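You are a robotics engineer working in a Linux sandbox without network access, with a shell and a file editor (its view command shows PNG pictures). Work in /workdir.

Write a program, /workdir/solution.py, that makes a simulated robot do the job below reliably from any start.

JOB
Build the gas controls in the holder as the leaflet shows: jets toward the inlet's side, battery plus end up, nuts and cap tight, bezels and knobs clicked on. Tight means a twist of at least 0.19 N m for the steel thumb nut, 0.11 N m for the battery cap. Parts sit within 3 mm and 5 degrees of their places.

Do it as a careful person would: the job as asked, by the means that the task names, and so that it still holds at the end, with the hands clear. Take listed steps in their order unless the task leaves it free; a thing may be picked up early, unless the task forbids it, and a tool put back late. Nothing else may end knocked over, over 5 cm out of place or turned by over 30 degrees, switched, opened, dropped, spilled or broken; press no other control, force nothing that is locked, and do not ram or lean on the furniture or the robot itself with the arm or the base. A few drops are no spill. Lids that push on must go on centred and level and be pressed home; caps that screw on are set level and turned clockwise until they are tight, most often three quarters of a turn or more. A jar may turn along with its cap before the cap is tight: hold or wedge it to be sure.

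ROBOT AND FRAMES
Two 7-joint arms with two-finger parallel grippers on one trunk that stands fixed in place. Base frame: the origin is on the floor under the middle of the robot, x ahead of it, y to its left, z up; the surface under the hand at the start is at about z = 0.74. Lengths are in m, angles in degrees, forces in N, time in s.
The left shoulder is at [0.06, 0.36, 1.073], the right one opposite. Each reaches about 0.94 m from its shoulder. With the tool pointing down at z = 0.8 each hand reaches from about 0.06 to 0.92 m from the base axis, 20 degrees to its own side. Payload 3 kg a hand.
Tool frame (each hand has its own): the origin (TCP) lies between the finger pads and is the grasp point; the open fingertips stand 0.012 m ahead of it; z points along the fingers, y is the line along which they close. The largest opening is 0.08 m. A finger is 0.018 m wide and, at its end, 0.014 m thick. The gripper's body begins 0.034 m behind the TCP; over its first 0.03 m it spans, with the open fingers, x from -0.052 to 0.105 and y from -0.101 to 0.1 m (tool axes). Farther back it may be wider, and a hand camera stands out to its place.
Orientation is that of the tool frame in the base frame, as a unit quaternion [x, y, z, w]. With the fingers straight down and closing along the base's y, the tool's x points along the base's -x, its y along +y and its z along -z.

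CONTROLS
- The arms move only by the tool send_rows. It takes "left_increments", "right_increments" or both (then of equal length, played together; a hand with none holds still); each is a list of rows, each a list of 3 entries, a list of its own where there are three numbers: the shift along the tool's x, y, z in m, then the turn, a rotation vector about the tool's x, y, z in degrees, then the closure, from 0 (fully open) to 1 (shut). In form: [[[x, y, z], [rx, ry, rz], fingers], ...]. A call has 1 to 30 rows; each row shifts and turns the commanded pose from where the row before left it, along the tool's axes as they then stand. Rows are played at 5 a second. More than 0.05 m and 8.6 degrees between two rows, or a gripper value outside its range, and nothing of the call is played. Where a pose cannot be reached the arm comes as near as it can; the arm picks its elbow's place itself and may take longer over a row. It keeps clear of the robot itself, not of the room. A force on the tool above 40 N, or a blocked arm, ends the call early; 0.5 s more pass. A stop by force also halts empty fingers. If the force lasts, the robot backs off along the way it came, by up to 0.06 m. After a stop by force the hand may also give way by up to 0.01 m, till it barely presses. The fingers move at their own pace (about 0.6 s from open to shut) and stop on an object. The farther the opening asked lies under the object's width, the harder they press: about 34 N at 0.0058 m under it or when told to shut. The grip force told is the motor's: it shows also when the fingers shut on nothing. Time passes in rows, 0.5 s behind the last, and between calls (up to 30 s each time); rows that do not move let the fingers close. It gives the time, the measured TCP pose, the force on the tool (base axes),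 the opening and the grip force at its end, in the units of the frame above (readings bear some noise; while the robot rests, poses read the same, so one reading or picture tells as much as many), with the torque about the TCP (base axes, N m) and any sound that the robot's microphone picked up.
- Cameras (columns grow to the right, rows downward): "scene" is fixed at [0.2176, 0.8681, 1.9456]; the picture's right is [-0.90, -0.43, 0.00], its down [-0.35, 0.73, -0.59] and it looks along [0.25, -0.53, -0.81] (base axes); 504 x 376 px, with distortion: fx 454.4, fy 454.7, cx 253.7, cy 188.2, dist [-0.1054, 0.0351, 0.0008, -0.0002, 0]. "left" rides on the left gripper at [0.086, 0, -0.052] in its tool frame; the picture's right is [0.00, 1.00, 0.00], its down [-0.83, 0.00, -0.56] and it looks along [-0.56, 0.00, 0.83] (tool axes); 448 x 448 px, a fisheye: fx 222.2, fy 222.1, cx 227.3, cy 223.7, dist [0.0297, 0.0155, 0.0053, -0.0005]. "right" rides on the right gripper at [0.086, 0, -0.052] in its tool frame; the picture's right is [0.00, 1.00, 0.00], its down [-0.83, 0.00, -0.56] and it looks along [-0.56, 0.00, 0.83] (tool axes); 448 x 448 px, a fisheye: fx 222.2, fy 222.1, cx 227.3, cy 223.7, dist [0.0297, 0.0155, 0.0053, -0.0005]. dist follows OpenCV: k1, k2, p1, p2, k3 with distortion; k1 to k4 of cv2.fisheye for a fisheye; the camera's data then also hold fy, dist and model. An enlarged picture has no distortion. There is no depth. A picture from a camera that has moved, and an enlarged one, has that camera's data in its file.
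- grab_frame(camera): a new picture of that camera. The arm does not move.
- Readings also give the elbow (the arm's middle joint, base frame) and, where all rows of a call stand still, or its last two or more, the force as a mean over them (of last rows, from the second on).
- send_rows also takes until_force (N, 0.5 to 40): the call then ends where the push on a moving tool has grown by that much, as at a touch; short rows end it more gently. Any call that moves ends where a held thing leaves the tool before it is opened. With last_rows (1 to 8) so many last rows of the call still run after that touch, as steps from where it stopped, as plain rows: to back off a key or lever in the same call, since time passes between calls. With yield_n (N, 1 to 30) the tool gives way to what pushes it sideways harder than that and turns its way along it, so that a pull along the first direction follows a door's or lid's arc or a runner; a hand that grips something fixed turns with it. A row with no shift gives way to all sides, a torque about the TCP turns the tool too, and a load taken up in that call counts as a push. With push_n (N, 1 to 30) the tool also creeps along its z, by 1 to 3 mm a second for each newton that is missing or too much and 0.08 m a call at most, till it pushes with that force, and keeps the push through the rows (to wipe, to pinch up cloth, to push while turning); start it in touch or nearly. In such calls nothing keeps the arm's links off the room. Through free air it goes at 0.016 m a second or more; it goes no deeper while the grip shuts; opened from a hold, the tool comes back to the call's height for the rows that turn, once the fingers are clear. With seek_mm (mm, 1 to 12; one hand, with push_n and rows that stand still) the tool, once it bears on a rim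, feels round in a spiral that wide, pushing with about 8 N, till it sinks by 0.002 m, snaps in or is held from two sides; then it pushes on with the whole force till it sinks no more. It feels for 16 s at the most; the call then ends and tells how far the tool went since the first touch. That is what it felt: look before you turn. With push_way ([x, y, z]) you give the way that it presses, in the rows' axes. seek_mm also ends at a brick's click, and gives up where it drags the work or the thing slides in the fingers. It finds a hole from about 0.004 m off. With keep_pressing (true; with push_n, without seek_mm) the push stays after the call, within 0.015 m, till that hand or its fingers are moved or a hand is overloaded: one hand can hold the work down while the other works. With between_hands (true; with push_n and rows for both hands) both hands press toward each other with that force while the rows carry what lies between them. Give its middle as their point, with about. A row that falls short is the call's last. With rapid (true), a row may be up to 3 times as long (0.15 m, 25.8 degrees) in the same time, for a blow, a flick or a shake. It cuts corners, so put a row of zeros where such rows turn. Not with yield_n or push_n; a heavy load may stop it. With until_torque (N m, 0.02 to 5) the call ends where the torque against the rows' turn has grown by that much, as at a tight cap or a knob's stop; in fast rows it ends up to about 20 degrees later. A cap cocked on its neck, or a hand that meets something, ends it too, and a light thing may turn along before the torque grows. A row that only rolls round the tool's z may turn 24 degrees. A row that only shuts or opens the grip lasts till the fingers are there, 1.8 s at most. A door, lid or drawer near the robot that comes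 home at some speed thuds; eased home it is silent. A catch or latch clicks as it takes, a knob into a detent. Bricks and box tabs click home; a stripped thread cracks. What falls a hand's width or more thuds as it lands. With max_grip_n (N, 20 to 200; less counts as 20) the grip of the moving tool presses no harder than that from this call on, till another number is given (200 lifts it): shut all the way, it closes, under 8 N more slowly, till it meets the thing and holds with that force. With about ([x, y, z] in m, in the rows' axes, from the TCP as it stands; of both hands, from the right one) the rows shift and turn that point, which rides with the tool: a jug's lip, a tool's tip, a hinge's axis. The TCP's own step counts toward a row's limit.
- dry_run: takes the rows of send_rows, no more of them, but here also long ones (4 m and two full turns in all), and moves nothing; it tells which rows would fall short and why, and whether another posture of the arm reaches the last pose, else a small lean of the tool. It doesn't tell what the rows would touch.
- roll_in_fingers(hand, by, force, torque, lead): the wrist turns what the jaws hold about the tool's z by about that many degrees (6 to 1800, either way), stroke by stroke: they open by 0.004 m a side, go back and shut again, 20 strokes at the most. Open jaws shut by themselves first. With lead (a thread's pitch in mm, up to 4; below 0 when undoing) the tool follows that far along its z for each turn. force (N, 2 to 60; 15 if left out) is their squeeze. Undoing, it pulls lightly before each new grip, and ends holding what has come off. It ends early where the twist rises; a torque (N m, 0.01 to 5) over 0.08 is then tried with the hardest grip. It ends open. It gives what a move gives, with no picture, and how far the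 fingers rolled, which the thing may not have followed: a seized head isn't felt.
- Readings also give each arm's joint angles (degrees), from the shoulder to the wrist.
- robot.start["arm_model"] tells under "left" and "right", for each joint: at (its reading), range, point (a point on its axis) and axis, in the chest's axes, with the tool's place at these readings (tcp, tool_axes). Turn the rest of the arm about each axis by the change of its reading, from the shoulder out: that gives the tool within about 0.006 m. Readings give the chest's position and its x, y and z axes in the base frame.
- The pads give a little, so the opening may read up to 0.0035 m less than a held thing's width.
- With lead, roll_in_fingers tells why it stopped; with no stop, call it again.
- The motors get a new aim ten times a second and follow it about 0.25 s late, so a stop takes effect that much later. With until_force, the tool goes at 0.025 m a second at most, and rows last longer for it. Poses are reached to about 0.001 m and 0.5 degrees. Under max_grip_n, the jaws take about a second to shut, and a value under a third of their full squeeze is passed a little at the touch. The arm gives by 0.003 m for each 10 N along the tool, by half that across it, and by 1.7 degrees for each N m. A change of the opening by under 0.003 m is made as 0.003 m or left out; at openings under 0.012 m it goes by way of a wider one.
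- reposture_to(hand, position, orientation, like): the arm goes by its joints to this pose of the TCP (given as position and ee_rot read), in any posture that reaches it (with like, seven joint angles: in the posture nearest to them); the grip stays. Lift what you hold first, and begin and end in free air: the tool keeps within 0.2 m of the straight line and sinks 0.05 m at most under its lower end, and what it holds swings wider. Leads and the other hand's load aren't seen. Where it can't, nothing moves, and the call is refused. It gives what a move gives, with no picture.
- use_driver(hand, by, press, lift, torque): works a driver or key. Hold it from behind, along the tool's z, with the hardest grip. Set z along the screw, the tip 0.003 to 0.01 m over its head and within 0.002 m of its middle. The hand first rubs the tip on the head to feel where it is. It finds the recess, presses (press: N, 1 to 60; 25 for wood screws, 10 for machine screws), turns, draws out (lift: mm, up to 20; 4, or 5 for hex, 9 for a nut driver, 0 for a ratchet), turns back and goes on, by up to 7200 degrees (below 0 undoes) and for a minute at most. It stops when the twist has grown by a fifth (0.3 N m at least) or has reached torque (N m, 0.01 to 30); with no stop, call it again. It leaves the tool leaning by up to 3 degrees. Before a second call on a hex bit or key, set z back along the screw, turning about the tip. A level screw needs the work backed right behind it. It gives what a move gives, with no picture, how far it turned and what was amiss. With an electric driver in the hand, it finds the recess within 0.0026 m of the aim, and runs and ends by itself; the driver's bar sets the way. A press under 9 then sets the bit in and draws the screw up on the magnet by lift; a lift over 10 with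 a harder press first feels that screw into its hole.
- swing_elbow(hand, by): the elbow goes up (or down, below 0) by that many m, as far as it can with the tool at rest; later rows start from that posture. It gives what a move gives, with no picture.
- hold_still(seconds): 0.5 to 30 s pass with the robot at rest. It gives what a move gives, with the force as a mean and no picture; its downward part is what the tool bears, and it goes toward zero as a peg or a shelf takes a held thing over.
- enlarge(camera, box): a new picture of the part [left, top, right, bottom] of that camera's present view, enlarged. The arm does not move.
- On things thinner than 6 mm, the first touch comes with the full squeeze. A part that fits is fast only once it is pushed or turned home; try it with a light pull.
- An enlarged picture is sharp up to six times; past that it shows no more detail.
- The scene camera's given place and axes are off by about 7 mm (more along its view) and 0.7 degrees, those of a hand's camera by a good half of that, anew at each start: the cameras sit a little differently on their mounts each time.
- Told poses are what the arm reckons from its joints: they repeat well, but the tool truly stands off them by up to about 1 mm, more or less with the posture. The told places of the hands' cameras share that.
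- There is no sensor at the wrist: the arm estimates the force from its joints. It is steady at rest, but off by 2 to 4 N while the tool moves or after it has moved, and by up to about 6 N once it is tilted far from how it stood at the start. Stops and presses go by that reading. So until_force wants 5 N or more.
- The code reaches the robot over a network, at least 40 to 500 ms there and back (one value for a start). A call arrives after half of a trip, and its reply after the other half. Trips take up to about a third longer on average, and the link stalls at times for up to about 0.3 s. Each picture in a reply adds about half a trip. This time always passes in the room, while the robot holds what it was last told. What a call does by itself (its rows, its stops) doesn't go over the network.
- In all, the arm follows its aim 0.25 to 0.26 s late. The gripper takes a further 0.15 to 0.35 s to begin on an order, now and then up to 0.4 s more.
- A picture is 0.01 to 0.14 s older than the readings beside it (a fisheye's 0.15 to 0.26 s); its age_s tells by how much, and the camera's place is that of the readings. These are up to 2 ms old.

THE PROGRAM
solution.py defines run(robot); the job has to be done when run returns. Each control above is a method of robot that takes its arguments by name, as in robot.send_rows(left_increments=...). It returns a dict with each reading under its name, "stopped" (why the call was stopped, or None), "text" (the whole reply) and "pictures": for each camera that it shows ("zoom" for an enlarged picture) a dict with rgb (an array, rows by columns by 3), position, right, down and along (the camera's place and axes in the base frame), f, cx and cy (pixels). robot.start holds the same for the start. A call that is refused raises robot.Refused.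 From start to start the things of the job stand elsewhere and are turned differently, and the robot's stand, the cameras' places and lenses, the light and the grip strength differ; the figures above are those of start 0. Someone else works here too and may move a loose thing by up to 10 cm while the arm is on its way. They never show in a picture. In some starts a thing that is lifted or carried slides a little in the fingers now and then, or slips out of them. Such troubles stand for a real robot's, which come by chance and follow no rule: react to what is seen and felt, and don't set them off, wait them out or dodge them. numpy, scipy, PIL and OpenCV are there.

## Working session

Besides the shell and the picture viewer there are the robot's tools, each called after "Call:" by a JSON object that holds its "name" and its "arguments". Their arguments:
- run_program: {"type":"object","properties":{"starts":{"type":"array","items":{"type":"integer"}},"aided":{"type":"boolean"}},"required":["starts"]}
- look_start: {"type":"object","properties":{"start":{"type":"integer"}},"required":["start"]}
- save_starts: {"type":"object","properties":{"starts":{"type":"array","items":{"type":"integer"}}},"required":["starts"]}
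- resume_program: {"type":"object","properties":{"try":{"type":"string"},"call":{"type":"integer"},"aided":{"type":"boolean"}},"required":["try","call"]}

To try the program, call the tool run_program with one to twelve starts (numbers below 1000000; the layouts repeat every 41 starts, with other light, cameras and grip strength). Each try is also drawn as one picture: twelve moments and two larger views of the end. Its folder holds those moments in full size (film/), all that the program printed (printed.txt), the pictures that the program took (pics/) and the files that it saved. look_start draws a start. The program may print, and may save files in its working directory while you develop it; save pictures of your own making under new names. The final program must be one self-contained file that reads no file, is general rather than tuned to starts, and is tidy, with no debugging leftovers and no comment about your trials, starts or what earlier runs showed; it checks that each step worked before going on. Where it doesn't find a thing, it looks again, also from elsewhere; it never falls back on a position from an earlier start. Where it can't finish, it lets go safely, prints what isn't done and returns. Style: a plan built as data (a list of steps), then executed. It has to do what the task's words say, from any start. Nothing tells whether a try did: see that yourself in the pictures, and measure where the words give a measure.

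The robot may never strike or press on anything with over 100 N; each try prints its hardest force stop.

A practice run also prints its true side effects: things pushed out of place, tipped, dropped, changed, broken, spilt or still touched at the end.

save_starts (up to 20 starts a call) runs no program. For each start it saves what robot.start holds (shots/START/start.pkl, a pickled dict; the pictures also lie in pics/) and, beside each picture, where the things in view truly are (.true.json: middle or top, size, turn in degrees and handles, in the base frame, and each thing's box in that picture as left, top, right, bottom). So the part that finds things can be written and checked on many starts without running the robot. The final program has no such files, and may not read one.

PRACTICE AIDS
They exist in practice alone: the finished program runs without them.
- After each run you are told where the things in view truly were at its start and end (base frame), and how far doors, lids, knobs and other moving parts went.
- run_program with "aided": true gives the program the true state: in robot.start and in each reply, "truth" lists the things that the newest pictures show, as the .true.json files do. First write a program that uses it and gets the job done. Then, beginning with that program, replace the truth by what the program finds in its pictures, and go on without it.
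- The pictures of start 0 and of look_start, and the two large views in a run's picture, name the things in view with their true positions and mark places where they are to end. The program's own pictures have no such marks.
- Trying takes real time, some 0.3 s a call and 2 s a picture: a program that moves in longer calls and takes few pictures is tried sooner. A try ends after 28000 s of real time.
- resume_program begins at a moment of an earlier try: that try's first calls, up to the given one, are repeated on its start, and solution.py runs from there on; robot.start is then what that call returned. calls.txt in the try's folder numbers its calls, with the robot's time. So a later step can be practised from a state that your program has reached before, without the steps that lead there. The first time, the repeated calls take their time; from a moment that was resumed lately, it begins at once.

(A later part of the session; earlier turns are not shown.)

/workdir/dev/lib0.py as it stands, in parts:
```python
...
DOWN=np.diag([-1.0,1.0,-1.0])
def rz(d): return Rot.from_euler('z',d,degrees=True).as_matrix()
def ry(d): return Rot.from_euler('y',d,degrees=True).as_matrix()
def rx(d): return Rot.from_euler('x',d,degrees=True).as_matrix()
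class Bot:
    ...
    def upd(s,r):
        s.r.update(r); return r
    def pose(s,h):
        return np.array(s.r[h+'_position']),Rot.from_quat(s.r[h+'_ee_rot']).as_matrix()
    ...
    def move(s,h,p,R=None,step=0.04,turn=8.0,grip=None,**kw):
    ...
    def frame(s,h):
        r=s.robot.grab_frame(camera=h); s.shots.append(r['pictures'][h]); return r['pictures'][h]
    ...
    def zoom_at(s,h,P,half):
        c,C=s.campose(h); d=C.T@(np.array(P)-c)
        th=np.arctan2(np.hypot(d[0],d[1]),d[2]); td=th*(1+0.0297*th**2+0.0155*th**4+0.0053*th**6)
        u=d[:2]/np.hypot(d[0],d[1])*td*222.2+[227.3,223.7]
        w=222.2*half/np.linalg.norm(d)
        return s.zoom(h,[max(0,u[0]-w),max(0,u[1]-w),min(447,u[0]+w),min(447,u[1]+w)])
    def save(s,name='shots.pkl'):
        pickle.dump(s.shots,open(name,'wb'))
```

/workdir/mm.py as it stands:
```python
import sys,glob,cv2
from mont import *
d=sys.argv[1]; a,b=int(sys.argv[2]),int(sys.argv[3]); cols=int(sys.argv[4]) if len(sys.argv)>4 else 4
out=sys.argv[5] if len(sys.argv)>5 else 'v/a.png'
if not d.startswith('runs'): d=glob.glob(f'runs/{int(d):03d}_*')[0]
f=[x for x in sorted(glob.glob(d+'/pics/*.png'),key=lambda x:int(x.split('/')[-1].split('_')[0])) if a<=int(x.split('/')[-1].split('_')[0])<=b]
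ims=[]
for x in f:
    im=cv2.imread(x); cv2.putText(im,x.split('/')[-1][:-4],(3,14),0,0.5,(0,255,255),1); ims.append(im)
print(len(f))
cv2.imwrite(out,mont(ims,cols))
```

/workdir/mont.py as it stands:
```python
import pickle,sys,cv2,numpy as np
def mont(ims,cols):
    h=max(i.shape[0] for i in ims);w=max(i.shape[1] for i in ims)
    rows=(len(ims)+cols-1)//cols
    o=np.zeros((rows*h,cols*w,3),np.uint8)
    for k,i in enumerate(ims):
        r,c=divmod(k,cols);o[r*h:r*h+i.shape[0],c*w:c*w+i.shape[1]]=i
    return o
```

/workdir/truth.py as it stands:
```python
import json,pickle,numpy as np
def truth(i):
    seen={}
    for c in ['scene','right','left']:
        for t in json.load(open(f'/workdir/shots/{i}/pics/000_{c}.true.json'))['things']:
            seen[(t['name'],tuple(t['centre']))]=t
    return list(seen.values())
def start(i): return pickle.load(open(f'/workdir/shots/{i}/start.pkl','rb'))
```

```bash
cd /workdir
cat > dev/e2.py <<'E'
def run(robot):
    b=Bot(robot)
    log=[]
    def shot(h,P,half,tag):
        p=b.zoom_at(h,P,half); p['tag']=tag; p['hand']=h; p['q']=b.r[h+'_joint angles']; p['tcp']=b.r[h+'_position']; p['quat']=b.r[h+'_ee_rot']
    def station(h,T,yaw,tilt,ang,dist,roll=0):
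        R=rz(yaw)@ry(-tilt)@rx(roll)@DOWN
        d=R@np.array([-np.sin(np.radians(ang)),0,np.cos(np.radians(ang))])
        cam=np.array(T)-d*dist
        p=cam-R@np.array([0.086,0,-0.052])
        p0,R0=b.pose(h)
        b.move(h,p,R)
        b.upd(robot.hold_still(seconds=0.5))
    b.move('right',[0.45,-0.35,1.1],DOWN)
    seat=[0.64,0.268,0.77]
    for yaw,tilt,ang,dist in ((0,0,0,0.2),(0,0,34,0.2),(-60,0,34,0.2),(-60,0,0,0.2),(0,30,34,0.22),(0,-25,25,0.2),(45,0,34,0.2),(90,0,34,0.2),(90,0,0,0.2),(135,0,34,0.2),(180,0,34,0.2),(180,0,0,0.2),(90,25,34,0.22)):
        station('left',seat,yaw,tilt,ang,dist)
        shot('left',seat,0.055,'seat')
        if ang==34 and tilt>=0:
            shot('left',[0.74,0.235,0.775],0.05,'manifold')
            shot('left',[0.582,0.19,0.779],0.05,'valve')
    b.move('left',[0.45,0.4,1.0],rz(90)@DOWN)
    b.move('left',[0.42,0.4,0.9],DOWN)
    for g in (0,0.5,1):
        b.move('left',[0.42,0.4,0.9],DOWN,grip=g); b.upd(robot.hold_still(seconds=1.5))
        p,R=b.pose('left'); gap=b.r['left_finger_gap']; print(gap)
        b.frame('left')
        for s in ((-1,1) if g<1 else (0,)):
            shot('left',p+R@np.array([0,s*(gap/2+0.012),-0.005]),0.028,'finger%g'%g)
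            b.shots[-1]['gap']=gap
    b.move('left',[0.5,0.2,1.05],DOWN,grip=0)
    b.move('right',[0.5,-0.2,1.08],rz(90)@ry(-56)@DOWN)
    for yaw in (0,90):
        b.move('left',[0.5,0.2,1.05],rz(yaw)@DOWN)
        shot('right',[0.5,0.2,1.15],0.2,'hand')
        shot('right',[0.5,0.2,1.08],0.06,'hand')
    b.save()
E
cat dev/lib0.py dev/e2.py > solution.py
```

```text
(no output)
```

Call:
{"name": "run_program", "arguments": {"starts": [0]}}

```text
start 0: the program ran to its end; ended at 69 s after 80 calls; force stops 0; side effects: none; picture: runs/005_start0/film.png
truly, at the start (base frame, m): gas manifold middle [0.75, 0.1, 0.774], turned -91.0 degrees; control strip middle [0.85, 0.124, 0.762], turned -91.0 degrees; gas valve middle [0.582, 0.19, 0.779], turned -75.0 degrees; gas valve middle [0.569, 0.381, 0.779], turned -159.0 degrees; gas valve middle [0.841, 0.397, 0.779], turned -25.0 degrees; white spacer middle [0.748, 0.559, 0.758], turned -175.0 degrees; white spacer middle [0.615, 0.399, 0.772], turned 92.0 degrees; teal battery middle [0.474, -0.168, 0.765], turned 164.0 degrees; black bezel middle [0.584, -0.202, 0.751], turned 80.0 degrees; small silver knob middle [0.587, -0.406, 0.753], turned -74.0 degrees; black bezel middle [0.626, -0.277, 0.761], turned -7.0 degrees; small silver knob middle [0.695, -0.196, 0.767], turned -172.0 degrees; black bezel middle [0.586, -0.062, 0.75], turned 46.0 degrees; small silver knob middle [0.711, -0.37, 0.76], turned 170.0 degrees; steel thumb nut middle [0.673, 0.557, 0.747], turned 66.0 degrees; steel thumb nut middle [0.603, 0.562, 0.747], turned 17.0 degrees
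truly, at the end (base frame, m): gas manifold middle [0.75, 0.1, 0.774], turned -91.0 degrees; control strip middle [0.85, 0.124, 0.762], turned -91.0 degrees; gas valve middle [0.582, 0.19, 0.779], turned -75.0 degrees; gas valve middle [0.569, 0.381, 0.779], turned -159.0 degrees; gas valve middle [0.841, 0.397, 0.779], turned -25.0 degrees; white spacer middle [0.748, 0.559, 0.758], turned -175.0 degrees; white spacer middle [0.615, 0.399, 0.772], turned 92.0 degrees; teal battery middle [0.474, -0.168, 0.765], turned 164.0 degrees; black bezel middle [0.584, -0.202, 0.751], turned 80.0 degrees; black bezel middle [0.626, -0.277, 0.761], turned -7.0 degrees; small silver knob middle [0.695, -0.196, 0.767], turned -172.0 degrees; black bezel middle [0.586, -0.062, 0.75], turned 46.0 degrees; small silver knob middle [0.711, -0.37, 0.76], turned 170.0 degrees; steel thumb nut middle [0.673, 0.557, 0.747], turned 66.0 degrees; steel thumb nut middle [0.603, 0.562, 0.747], turned 17.0 degrees; battery cap middle [0.757, -0.137, 0.767], turned -13.0 degrees
e left [0.726 0.268 0.918] err mm [ 0.8 -0.1  1.1] deg [0.   0.11 0.  ] F [0.1, 1.9, -2.3] gap 0.08 t 4.3
move left [0.6142 0.268  0.8838] err mm [ 0.9 -0.9  0.6] deg [0. 0. 0.] F [-0.8, 1.1, -1.7] gap 0.08 t 7.4
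move left [0.6271 0.2904 0.8838] err mm [-0.9  1.2 -0.3] deg [ 0.1  -0.06 -0.  ] F [0.2, 0.0, -1.6] gap 0.08 t 11.6
move left [0.683  0.1935 0.918 ] err mm [ 0.1 -0.4  0.6] deg [ 0.06  0.1  -0.  ] F [0.1, 1.4, -0.7] gap 0.08 t 14.1
move left [0.5427 0.268  0.8644] err mm [0.6 0.1 0.1] deg [-0.19  0.09 -0.17] F [-1.1, 1.9, -2.5] gap 0.08 t 17.8
move left [0.696  0.268  0.8865] err mm [-0.8  0.8  0.1] deg [-0.04 -0.18  0.36] F [0.6, 1.5, -0.3] gap 0.08 t 21.3
move left [0.6217 0.2497 0.8838] err mm [0.5 1.  0.2] deg [-0.19  0.17  0.18] F [1.0, 0.5, -1.4] gap 0.08 t 24.4
move left [0.64   0.2422 0.8838] err mm [ 0.4 -0.4 -0.2] deg [-0.08  0.08  0.4 ] F [-2.0, 2.2, -0.6] gap 0.08 t 27.4
move left [0.64  0.354 0.918] err mm [0.1 0.5 0.1] deg [-0.   -0.16  0.  ] F [0.3, 0.5, -1.9] gap 0.08 t 30.1
move left [0.6583 0.2497 0.8838] err mm [-0.6  0.3 -0.3] deg [ 0.11 -0.04 -0.03] F [-0.1, 2.1, -0.5] gap 0.08 t 33.7
move left [0.6658 0.268  0.8838] err mm [ -5.  -11.4  -0.4] deg [  0.12   0.12 -28.85] F [0.3, -0.5, -0.8] gap 0.08 t 36.5
move left [0.554 0.268 0.918] err mm [106.5 -11.9 -34.8] deg [  0.12   0.23 -28.85] F [0.9, -1.3, -1.0] gap 0.08 t 39.3
move left [0.64   0.1793 0.8725] err mm [-0.1  0.8  0.4] deg [-0.09 -0.1   0.06] F [-0.3, 3.9, -0.7] gap 0.08 t 42.8
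move left [0.45 0.4  1.  ] err mm [ 0.9  0.2 -1.5] deg [ 0.16 -0.32 -0.4 ] F [0.0, 1.2, -1.7] gap 0.08 t 46.4
move left [0.42 0.4  0.9 ] err mm [-0.7 -1.   1.4] deg [-0.34  0.23 -0.23] F [-1.1, 1.8, 0.3] gap 0.08 t 49.4
move left [0.42 0.4  0.9 ] err mm [ 1.1  0.9 -0.7] deg [0.46 0.   0.  ] F [-0.8, 1.5, 0.1] gap 0.08 t 50.1
0.08
move left [0.42 0.4  0.9 ] err mm [-0.6  0.3 -0.1] deg [-0.11 -0.34  0.46] F [-0.5, 0.8, -0.6] gap 0.04 t 53.7
0.04
move left [0.42 0.4  0.9 ] err mm [ 1.  -0.1  0.4] deg [ 0.11  0.34 -0.11] F [0.0, 1.6, -2.3] gap 0.0 t 57.3
0.0
move left [0.5  0.2  1.05] err mm [-0.8  0.   0.7] deg [-0.11  0.23  0.  ] F [0.1, 0.8, -0.9] gap 0.0795 t 61.7
move right [ 0.5  -0.2   1.08] err mm [ 0.  -1.   0.2] deg [ 0.1  -0.07 -0.04] F [4.8, -3.0, -4.1] gap 0.08 t 64.9
move left [0.5  0.2  1.05] err mm [0.1 0.1 0.3] deg [ 0.   -0.34 -0.11] F [-1.0, 0.8, -2.1] gap 0.0795 t 65.7
move left [0.5  0.2  1.05] err mm [ 0.5  0.6 -0.2] deg [0.24 0.08 0.16] F [-0.7, 2.9, -1.0] gap 0.0795 t 68.8
```

```bash
cd /workdir; ls runs; cat runs/005*/printed.txt | cut -c1-150|head -0; cat > ms.py <<'E'
import sys,glob,pickle,cv2
from mont import *
def load(n,start=None):
    d=sorted(glob.glob(f'/workdir/runs/{int(n):03d}_*'))
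    if start is not None: d=[x for x in d if x.endswith(f'start{start}')]
    return pickle.load(open(d[0]+'/shots.pkl','rb'))
if __name__=='__main__':
    S=load(sys.argv[1]); tags=sys.argv[2].split(','); sc=float(sys.argv[4]) if len(sys.argv)>4 else 1
    ims=[]
    for i,s in enumerate(S):
        if any(s.get('tag','').startswith(t) for t in tags):
            im=cv2.resize(s['rgb'][:,:,::-1].copy(),None,fx=sc,fy=sc,interpolation=cv2.INTER_AREA); cv2.putText(im,str(i),(3,14),0,0.5,(0,255,255),1); ims.append(im)
    cv2.imwrite('v/a.png',mont(ims,int(sys.argv[3])))
E
python3 ms.py 5 finger,hand 3
```

```text
003_start0
004_start0
005_start0
```

View /workdir/v/a.png

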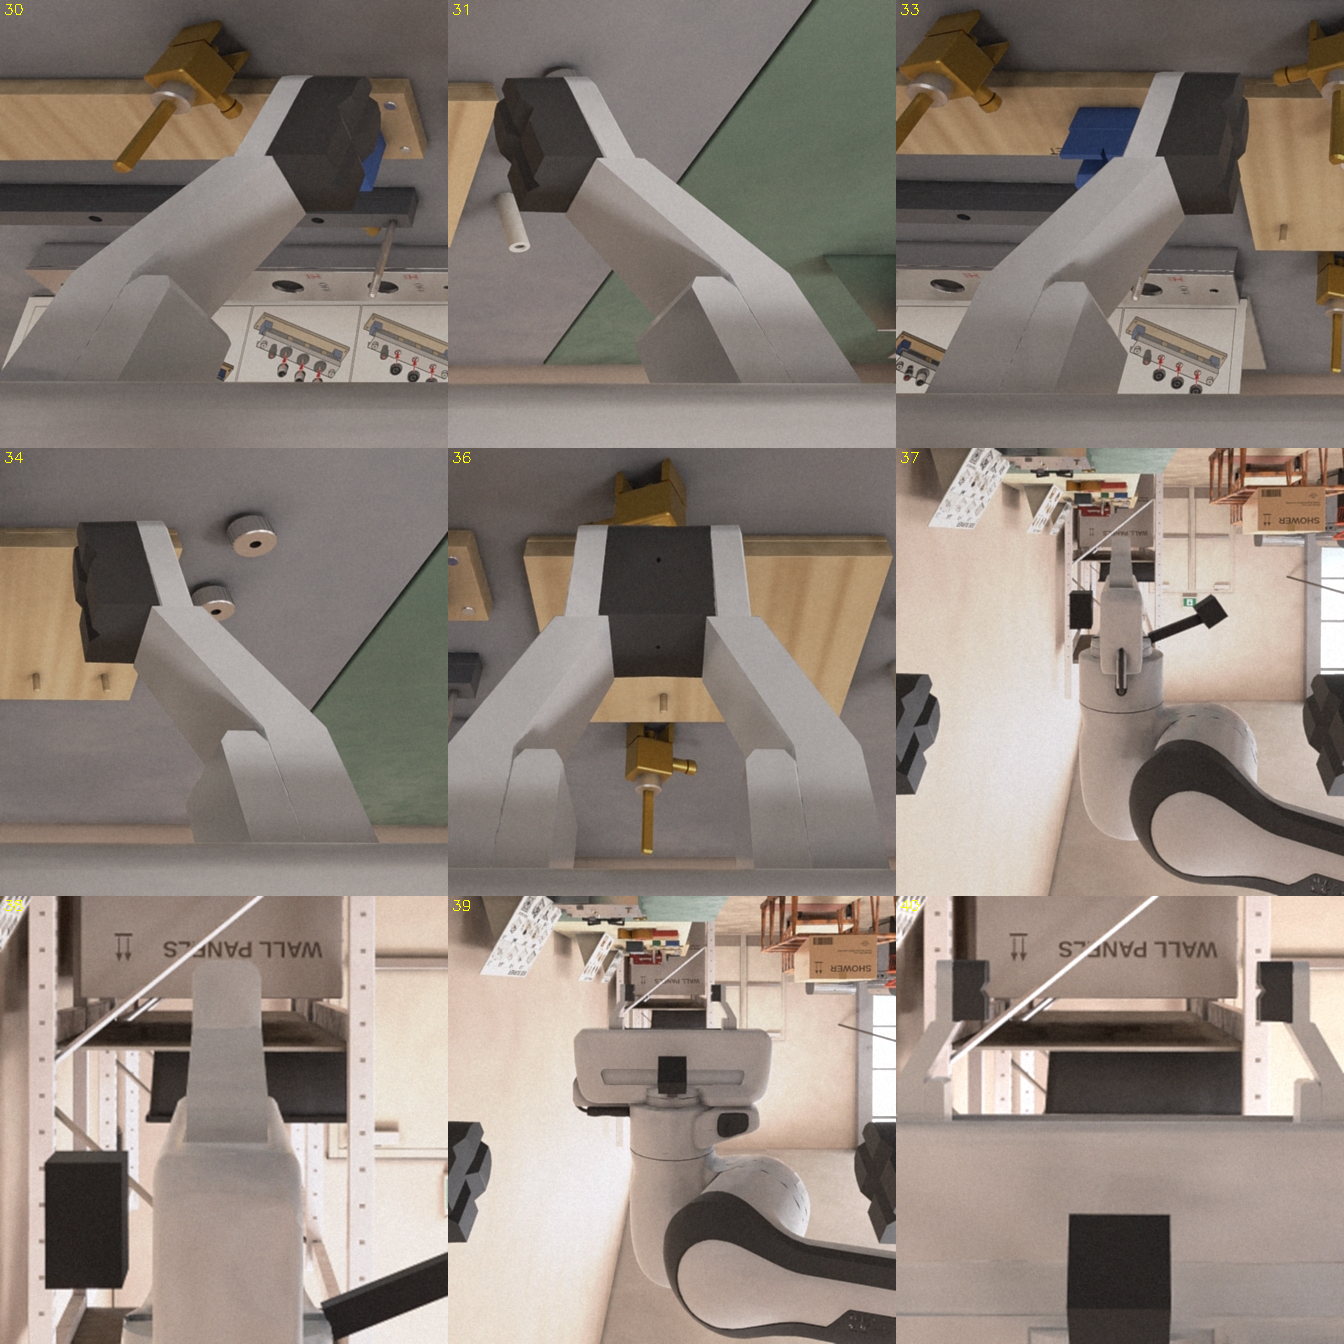

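```bash
cd /workdir; cat > dev/e3.py <<'E'
def run(robot):
    b=Bot(robot)
    h='left'
    p0,R0=b.pose(h); cmd=p0.copy()
    def rep(tag,r):
        b.upd(r); p,R=b.pose(h)
        print(tag,np.round((p-cmd)*1000,1),np.round(Rot.from_matrix(R@R0.T).as_rotvec(degrees=True),2),r[h+'_wrist_force'],r['t'],r['stopped'])
    def go(d,n=1,extra=0,**kw):
        nonlocal cmd
        d=np.array(d,float); cmd=cmd+d
        rep(str(d*1000)+' n%d+%d'%(n,extra),robot.send_rows(left_increments=[[(R0.T@d/n).tolist(),[0,0,0],0]]*n+[[[0,0,0],[0,0,0],0]]*extra,**kw))
    def hold(): rep('  hold',robot.hold_still(seconds=1.0))
    go([0.1,-0.2,-0.15],8); hold(); hold()
    go([0,0,0]); go([0,0,0]); 
    for d in ([0.0005,0,0],[0.0005,0,0],[0.0005,0,0],[-0.0005,0,0],[-0.0005,0,0],[0,0.0003,0],[0,0.0003,0],[0,-0.001,0],[0,0,-0.001],[0,0,0.001]):
        go(d)
    hold()
    go([0.05,0,0],2,3); hold()
    go([-0.05,0,0],2,3); hold()
    go([0,0,-0.05],10,0); hold()
    go([0,0.05,0],2,3); hold()
    go([-0.15,0,0.0],6,3); hold()
    go([0,0,-0.11],6,3); hold()
    go([0,0,-0.03],15,0,until_force=6); hold()
    print(b.r['text'])
    cmd=b.pose(h)[0].copy()
    go([0,0,0]); go([0,0,0.005]);hold()
    r=robot.send_rows(left_increments=[[[0,0,0],[0,0,0],0]]*8,push_n=10); rep('push',r); print(r['text'][-400:]); print([k for k in r if k not in robot.start])
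    hold(); cmd=b.pose(h)[0].copy()
    go([0,0,0.02]); hold()
    r=robot.dry_run(left_increments=[[[0,0,-0.1],[0,0,0],0],[[-0.6,0,0],[0,0,0],0]]); print(r)
    r=robot.dry_run(left_increments=[[[0,0,-0.1],[0,0,0],0],[[0,0,0],[0,0,-170],0]]); print(r)
    r=robot.dry_run(left_increments=[[[0,0,-0.1],[0,0,0],0]]); print(r)
E
cat dev/lib0.py dev/e3.py > solution.py
```

```text
(no output)
```

Call:
{"name": "run_program", "arguments": {"starts": [0]}}

```text
start 0: the program ran to its end; ended at 50 s after 40 calls; force stops 2, the hardest at 40 N; side effects: none; picture: runs/006_start0/film.png
truly, at the start (base frame, m): gas manifold middle [0.75, 0.1, 0.774], turned -91.0 degrees; control strip middle [0.85, 0.124, 0.762], turned -91.0 degrees; gas valve middle [0.582, 0.19, 0.779], turned -75.0 degrees; gas valve middle [0.569, 0.381, 0.779], turned -159.0 degrees; gas valve middle [0.841, 0.397, 0.779], turned -25.0 degrees; white spacer middle [0.748, 0.559, 0.758], turned -175.0 degrees; white spacer middle [0.615, 0.399, 0.772], turned 92.0 degrees; teal battery middle [0.474, -0.168, 0.765], turned 164.0 degrees; black bezel middle [0.584, -0.202, 0.751], turned 80.0 degrees; small silver knob middle [0.587, -0.406, 0.753], turned -74.0 degrees; black bezel middle [0.626, -0.277, 0.761], turned -7.0 degrees; small silver knob middle [0.695, -0.196, 0.767], turned -172.0 degrees; black bezel middle [0.586, -0.062, 0.75], turned 46.0 degrees; small silver knob middle [0.711, -0.37, 0.76], turned 170.0 degrees; steel thumb nut middle [0.673, 0.557, 0.747], turned 66.0 degrees; steel thumb nut middle [0.603, 0.562, 0.747], turned 17.0 degrees
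truly, at the end (base frame, m): gas manifold middle [0.75, 0.1, 0.774], turned -91.0 degrees; control strip middle [0.85, 0.124, 0.762], turned -91.0 degrees; gas valve middle [0.582, 0.19, 0.779], turned -75.0 degrees; gas valve middle [0.569, 0.381, 0.779], turned -159.0 degrees; gas valve middle [0.841, 0.397, 0.779], turned -25.0 degrees; white spacer middle [0.748, 0.559, 0.758], turned -175.0 degrees; white spacer middle [0.615, 0.399, 0.772], turned 92.0 degrees; teal battery middle [0.474, -0.168, 0.765], turned 164.0 degrees; black bezel middle [0.584, -0.202, 0.751], turned 80.0 degrees; small silver knob middle [0.587, -0.406, 0.753], turned -74.0 degrees; black bezel middle [0.626, -0.277, 0.761], turned -7.0 degrees; small silver knob middle [0.695, -0.196, 0.767], turned -172.0 degrees; black bezel middle [0.586, -0.062, 0.75], turned 46.0 degrees; small silver knob middle [0.711, -0.37, 0.76], turned 170.0 degrees; steel thumb nut middle [0.673, 0.557, 0.747], turned 66.0 degrees; steel thumb nut middle [0.603, 0.562, 0.747], turned 17.0 degrees
ft_elbow: [0.2369, 0.31, 1.3429]
right_position: [0.6014, -0.1242, 1.0612]
right_ee_rot: [0.0, 1.0, 0.0, 0.0]
right_wrist_force: [-0.5, 0.7, 0.6]
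right_mean force: [-0.41, 0.76, 0.62]
right_ft_torque: [-0.08, 0.02, -0.06]
right_finger_gap: 0.08
right_grasp_force: 0.0
right_joint angles: [18.2, 7.9, 5.5, 110.0, -0.8, 62.1, 24.1]
right_elbow: [0.176, -0.313, 1.3752]
chest position: [0.0, 0.0001, 1.073]
chest axes: [[1.0, 0.0, 0.0], [0.0, 1.0, 0.0], [0.0, 0.0, 1.0]]
stops so far: 1, the hardest at 40 N
[0. 0. 0.] n1+0 [0. 0. 0.] [0. 0. 0.] [-2.4, 1.8, -2.4] 42.8 None
[0. 0. 5.] n1+0 [ 0.3 -0.2 -0.3] [0. 0. 0.] [-1.4, 0.9, -4.0] 43.5 None
  hold [ 0.2 -0.1 -0.4] [0. 0. 0.] [-1.5, 0.9, -4.0] 45.1 None
push [ 0.   0.  -3.8] [ 0.11 -0.11  0.  ] [0.2, 1.4, -1.5] 46.2 stopped in row 3 (left hand): the force on the tool passed its limit at 40 N (the readings are from after the stop); the commanded pose is now the measured one
 [0.176, -0.313, 1.3752]
left joints allow a turn about the tool's z of: [290.0, -150.0]
chest position: [0.0001, 0.0, 1.073]
chest axes: [[1.0, 0.0, -0.0001], [0.0, 1.0, 0.0001], [0.0001, -0.0001, 1.0]]
stops so far: 2, the hardest at 40 N
stopped in row 3 (left hand): the force on the tool passed its limit at 40 N (the readings are from after the stop); the commanded pose is now the measured one
['left_mean force', 'right_mean force', "left joints allow a turn about the tool's z of", 'stops so far', 'stopped in row 3 (left hand)']
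  hold [ 0.  -0.1 -5. ] [0. 0. 0.] [-0.7, 1.7, -2.6] 47.7 None
[ 0.  0. 20.] n1+0 [-0.1 -0.3 -0.2] [0. 0. 0.] [-3.0, 1.6, -3.6] 48.5 None
  hold [ 0.1 -0.2 -0.3] [0. 0. 0.] [-3.0, 1.4, -3.4] 50.0 None
{'stopped': None, 'text': 'left hand would fall short: row 2 (row 2: the arm is stretched; short by 0.13 m and 0.0 degrees; no clear posture reaches the last pose from here)', 'left hand would fall short': 'row 2 (row 2: the arm is stretched; short by 0.13 m and 0.0 degrees; no clear posture reaches the last pose from here)', 'pictures': {}}
{'stopped': None, 'text': 'left hand would fall short: row 2 (row 2: joint 7 at its end (1 is at the shoulder); short by 0.001 m and 19.0 degrees; another posture of the arm reaches the last pose)', 'left hand would fall short': 'row 2 (row 2: joint 7 at its end (1 is at the shoulder); short by 0.001 m and 19.0 degrees; another posture of the arm reaches the last pose)', 'pictures': {}}
{'stopped': None, 'text': 'every row is in reach', 'every row is in reach': '', 'pictures': {}}
```

```bash
cd /workdir; grep -v '^right_\|^chest\|^left_' runs/006*/printed.txt | cut -c1-900
```

```text
[ 100. -200. -150.] n8+0 [-0.2 -0.8 -0.4] [0.11 0.11 0.11] [-0.7, 1.1, -2.1] 2.2 None
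  hold [ 0.1 -0.3 -0.1] [0. 0. 0.] [-0.5, 1.1, -2.1] 3.8 None
  hold [ 0.1 -0.3 -0.2] [0. 0. 0.] [-0.6, 1.0, -2.1] 5.3 None
[0. 0. 0.] n1+0 [ 0.1 -0.3 -0.2] [0. 0. 0.] [-0.5, 1.1, -2.1] 6.0 None
[0. 0. 0.] n1+0 [ 0.1 -0.3 -0.2] [0. 0. 0.] [-0.5, 1.0, -2.1] 6.8 None
[0.5 0.  0. ] n1+0 [ 0.5  0.1 -0.4] [0. 0. 0.] [-1.0, 0.9, -1.9] 7.6 None
[0.5 0.  0. ] n1+0 [ 0.   0.  -0.4] [0. 0. 0.] [-0.9, 0.9, -1.9] 8.3 None
[0.5 0.  0. ] n1+0 [ 0.5  0.5 -0.3] [0. 0. 0.] [-1.2, 1.0, -2.1] 9.1 None
[-0.5  0.   0. ] n1+0 [ 0.7  0.2 -0.1] [0. 0. 0.] [-1.1, 1.0, -2.3] 9.8 None
[-0.5  0.   0. ] n1+0 [ 0.2 -0.2 -0.2] [0. 0. 0.] [-1.1, 1.0, -1.8] 10.6 None
[0.  0.3 0. ] n1+0 [ 0.2 -0.5 -0.2] [0. 0. 0.] [-1.1, 1.1, -1.7] 11.4 None
[0.  0.3 0. ] n1+0 [ 0.4  0.  -0.3] [0. 0. 0.] [-2.0, 0.8, -2.0] 12.1 None
[ 0. -1.  0.] n1+0 [ 0.8 -0.4 -0.4] [0. 0. 0.] [-2.0, 1.4, -1.7] 12.9 None
[ 0.  0. -1.] n1+0 [ 0.6 -0.2 -0.3] [0. 0. 0.] [-1.9, 1.4, -0.8] 13.7 None
[0. 0. 1.] n1+0 [ 0.8 -0.3 -0.3] [0. 0. 0.] [-1.5, 1.5, -1.3] 14.4 None
  hold [ 0.7 -0.3 -0.4] [0. 0. 0.] [-1.6, 1.5, -1.3] 16.0 None
[50.  0.  0.] n2+3 [ 0.4  0.4 -0.1] [0. 0. 0.] [-1.1, 1.3, -2.2] 17.5 None
  hold [ 0.3  0.4 -0.1] [0. 0. 0.] [-1.1, 1.3, -2.3] 19.1 None
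[-50.   0.   0.] n2+3 [ 0.5 -0.1 -0.1] [0. 0. 0.] [-0.5, 0.0, -1.3] 20.6 None
  hold [ 0.5 -0.1 -0.1] [0. 0. 0.] [-0.5, 0.0, -1.3] 22.2 None
[  0.   0. -50.] n10+0 [-0.1  0.2 -0.2] [0. 0. 0.] [-0.3, 0.7, -1.5] 24.8 None
  hold [0.  0.3 0. ] [0. 0. 0.] [-0.2, 0.7, -1.5] 26.3 None
[ 0. 50.  0.] n2+3 [ 0.3 -0.1 -0.2] [0. 0. 0.] [-1.3, 1.4, -0.4] 27.9 None
  hold [ 0.3 -0.1 -0.2] [0. 0. 0.] [-1.3, 1.5, -0.3] 29.4 None
[-150.    0.    0.] n6+3 [ 0.4  0.  -0.4] [0. 0. 0.] [-0.3, 2.0, -0.1] 31.8 None
  hold [ 0.4  0.  -0.4] [0. 0. 0.] [-0.2, 2.0, -0.1] 33.4 None
[   0.    0. -110.] n6+3 [ 0.3 -0.1 -0.5] [0. 0. 0.] [0.1, 1.0, -3.2] 35.7 None
  hold [ 0.4 -0.1 -0.5] [0. 0. 0.] [0.1, 1.0, -3.1] 37.3 None
[  0.   0. -30.] n15+0 [0.1 0.  6.6] [0. 0. 0.] [-2.6, 2.6, -1.5] 40.5 stopped in row 14 (left hand): the force on the tool passed its limit at 40 N (the readings are from after the stop); the commanded pose is now the measured one
  hold [0.2 0.1 6.5] [0. 0. 0.] [-2.4, 1.7, -2.3] 42.0 None
t: 42.0
stops so far: 1, the hardest at 40 N
[0. 0. 0.] n1+0 [0. 0. 0.] [0. 0. 0.] [-2.4, 1.8, -2.4] 42.8 None
[0. 0. 5.] n1+0 [ 0.3 -0.2 -0.3] [0. 0. 0.] [-1.4, 0.9, -4.0] 43.5 None
  hold [ 0.2 -0.1 -0.4] [0. 0. 0.] [-1.5, 0.9, -4.0] 45.1 None
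push [ 0.   0.  -3.8] [ 0.11 -0.11  0.  ] [0.2, 1.4, -1.5] 46.2 stopped in row 3 (left hand): the force on the tool passed its limit at 40 N (the readings are from after the stop); the commanded pose is now the measured one
 [0.176, -0.313, 1.3752]
left joints allow a turn about the tool's z of: [290.0, -150.0]
stops so far: 2, the hardest at 40 N
stopped in row 3 (left hand): the force on the tool passed its limit at 40 N (the readings are from after the stop); the commanded pose is now the measured one
['left_mean force', 'right_mean force', "left joints allow a turn about the tool's z of", 'stops so far', 'stopped in row 3 (left hand)']
  hold [ 0.  -0.1 -5. ] [0. 0. 0.] [-0.7, 1.7, -2.6] 47.7 None
[ 0.  0. 20.] n1+0 [-0.1 -0.3 -0.2] [0. 0. 0.] [-3.0, 1.6, -3.6] 48.5 None
  hold [ 0.1 -0.2 -0.3] [0. 0. 0.] [-3.0, 1.4, -3.4] 50.0 None
{'stopped': None, 'text': 'left hand would fall short: row 2 (row 2: the arm is stretched; short by 0.13 m and 0.0 degrees; no clear posture reaches the last pose from here)', 'left hand would fall short': 'row 2 (row 2: the arm is stretched; short by 0.13 m and 0.0 degrees; no clear posture reaches the last pose from here)', 'pictures': {}}
{'stopped': None, 'text': 'left hand would fall short: row 2 (row 2: joint 7 at its end (1 is at the shoulder); short by 0.001 m and 19.0 degrees; another posture of the arm reaches the last pose)', 'left hand would fall short': 'row 2 (row 2: joint 7 at its end (1 is at the shoulder); short by 0.001 m and 19.0 degrees; another posture of the arm reaches the last pose)', 'pictures': {}}
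{'stopped': None, 'text': 'every row is in reach', 'every row is in reach': '', 'pictures': {}}
```

```bash
cd /workdir
python3 ms.py 5 seat,manifold,valve 6 0.74
```

```text
(no output)
```

View /workdir/v/a.png

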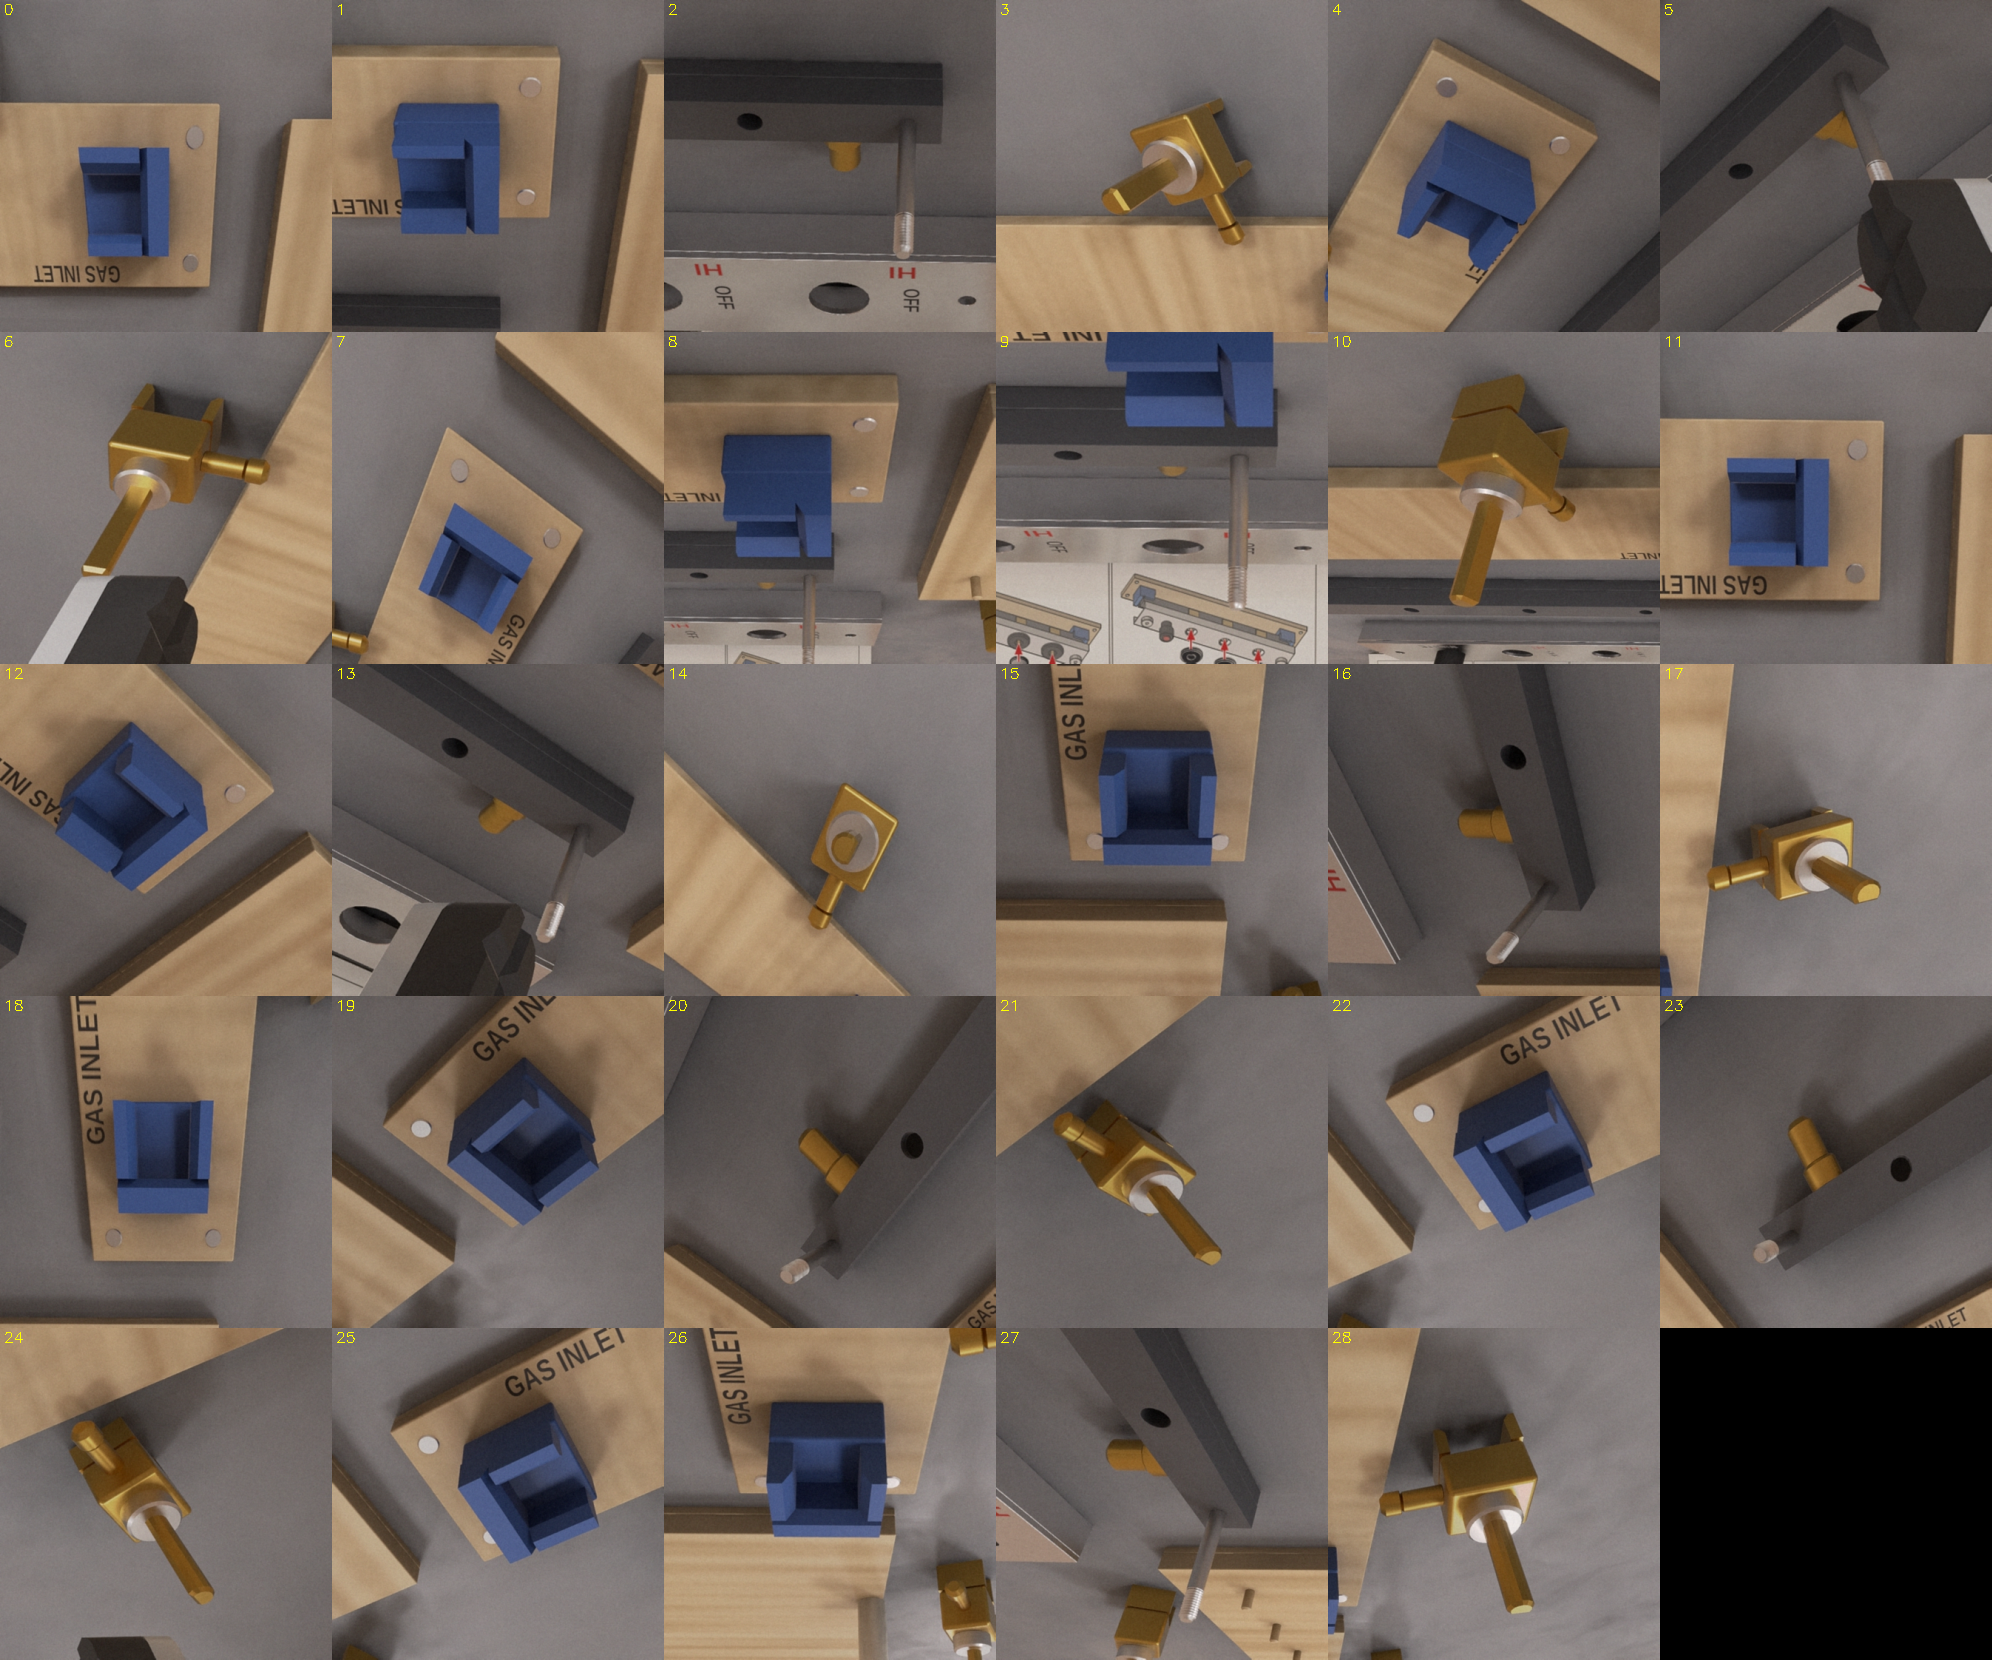

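```bash
cd /workdir; python3 - <<'E'
from ms import *
from truth import *
from scipy.spatial.transform import Rotation as Rot
np.set_printoptions(suppress=True,linewidth=150)
S=load(5)
for s in S[:30:3]:
    if 'tcp' in s:
        R=Rot.from_quat(s['quat']).as_matrix(); C=np.array([s['right'],s['down'],s['along']]).T
        print(np.round(R.T@(s['position']-s['tcp'])*1000,2),np.round(Rot.from_matrix(R.T@C).as_euler('ZXY',degrees=True),2),s['f'],s['age_s'])
for h in('left','right'):
  M=[];E=[]
  for i in range(30):
    st=start(i); s=st['pictures'][h]
    R=Rot.from_quat(st[h+'_ee_rot']).as_matrix(); C=np.array([s['right'],s['down'],s['along']]).T
    M.append(R.T@(s['position']-st[h+'_position'])*1000);E.append(Rot.from_matrix(R.T@C).as_euler('ZXY',degrees=True))
  print(h,np.mean(M,0),np.std(M,0),np.mean(E,0),np.std(E,0))
print(set((start(i)['pictures']['left']['cx'],start(i)['pictures']['left']['cy'],tuple(start(i)['pictures']['left']['dist'])) for i in range(30)))
E
```

```text
[ 86.8   0.1 -52.1] [ 89.96 -34.31   0.04] 532.6 0.156
[ 86.7   0.3 -52.2] [ 89.95 -34.31   0.06] 581.7 0.174
[ 86.42  -0.36 -52.31] [ 90.06 -34.12   0.11] 841.8 0.172
[ 86.68   0.06 -52.28] [ 89.95 -34.26   0.13] 1330.4 0.172
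[ 86.56  -0.14 -52.02] [ 89.87 -34.29  -0.08] 777.4 0.178
[ 86.37   0.27 -52.18] [ 89.93 -34.28  -0.07] 778.1 0.169
[ 86.43   0.23 -51.92] [ 89.92 -34.27  -0.06] 531.9 0.168
[ 86.16   0.36 -52.17] [ 89.97 -34.16  -0.04] 700.6 0.164
[ 86.02   0.04 -52.18] [ 89.92 -34.14  -0.06] 765.5 0.177
[ 86.23   0.2  -52.02] [ 89.87 -34.24  -0.13] 714.4 0.176
left [ 86.3963553   -0.01338339 -52.13822466] [0.27823536 0.30412123 0.17861244] [ 89.97528913 -34.21436088  -0.00297807] [0.06579114 0.05747091 0.0738051 ]
right [ 86.39667499   0.00349869 -51.89901413] [0.68653765 0.56140602 0.27269097] [ 89.97947837 -34.21166479   0.00063877] [0.07106822 0.05935812 0.07754017]
{(227.3, 223.7, (np.float64(0.0297), np.float64(0.0155), np.float64(0.0053), np.float64(-0.0005)))}
```

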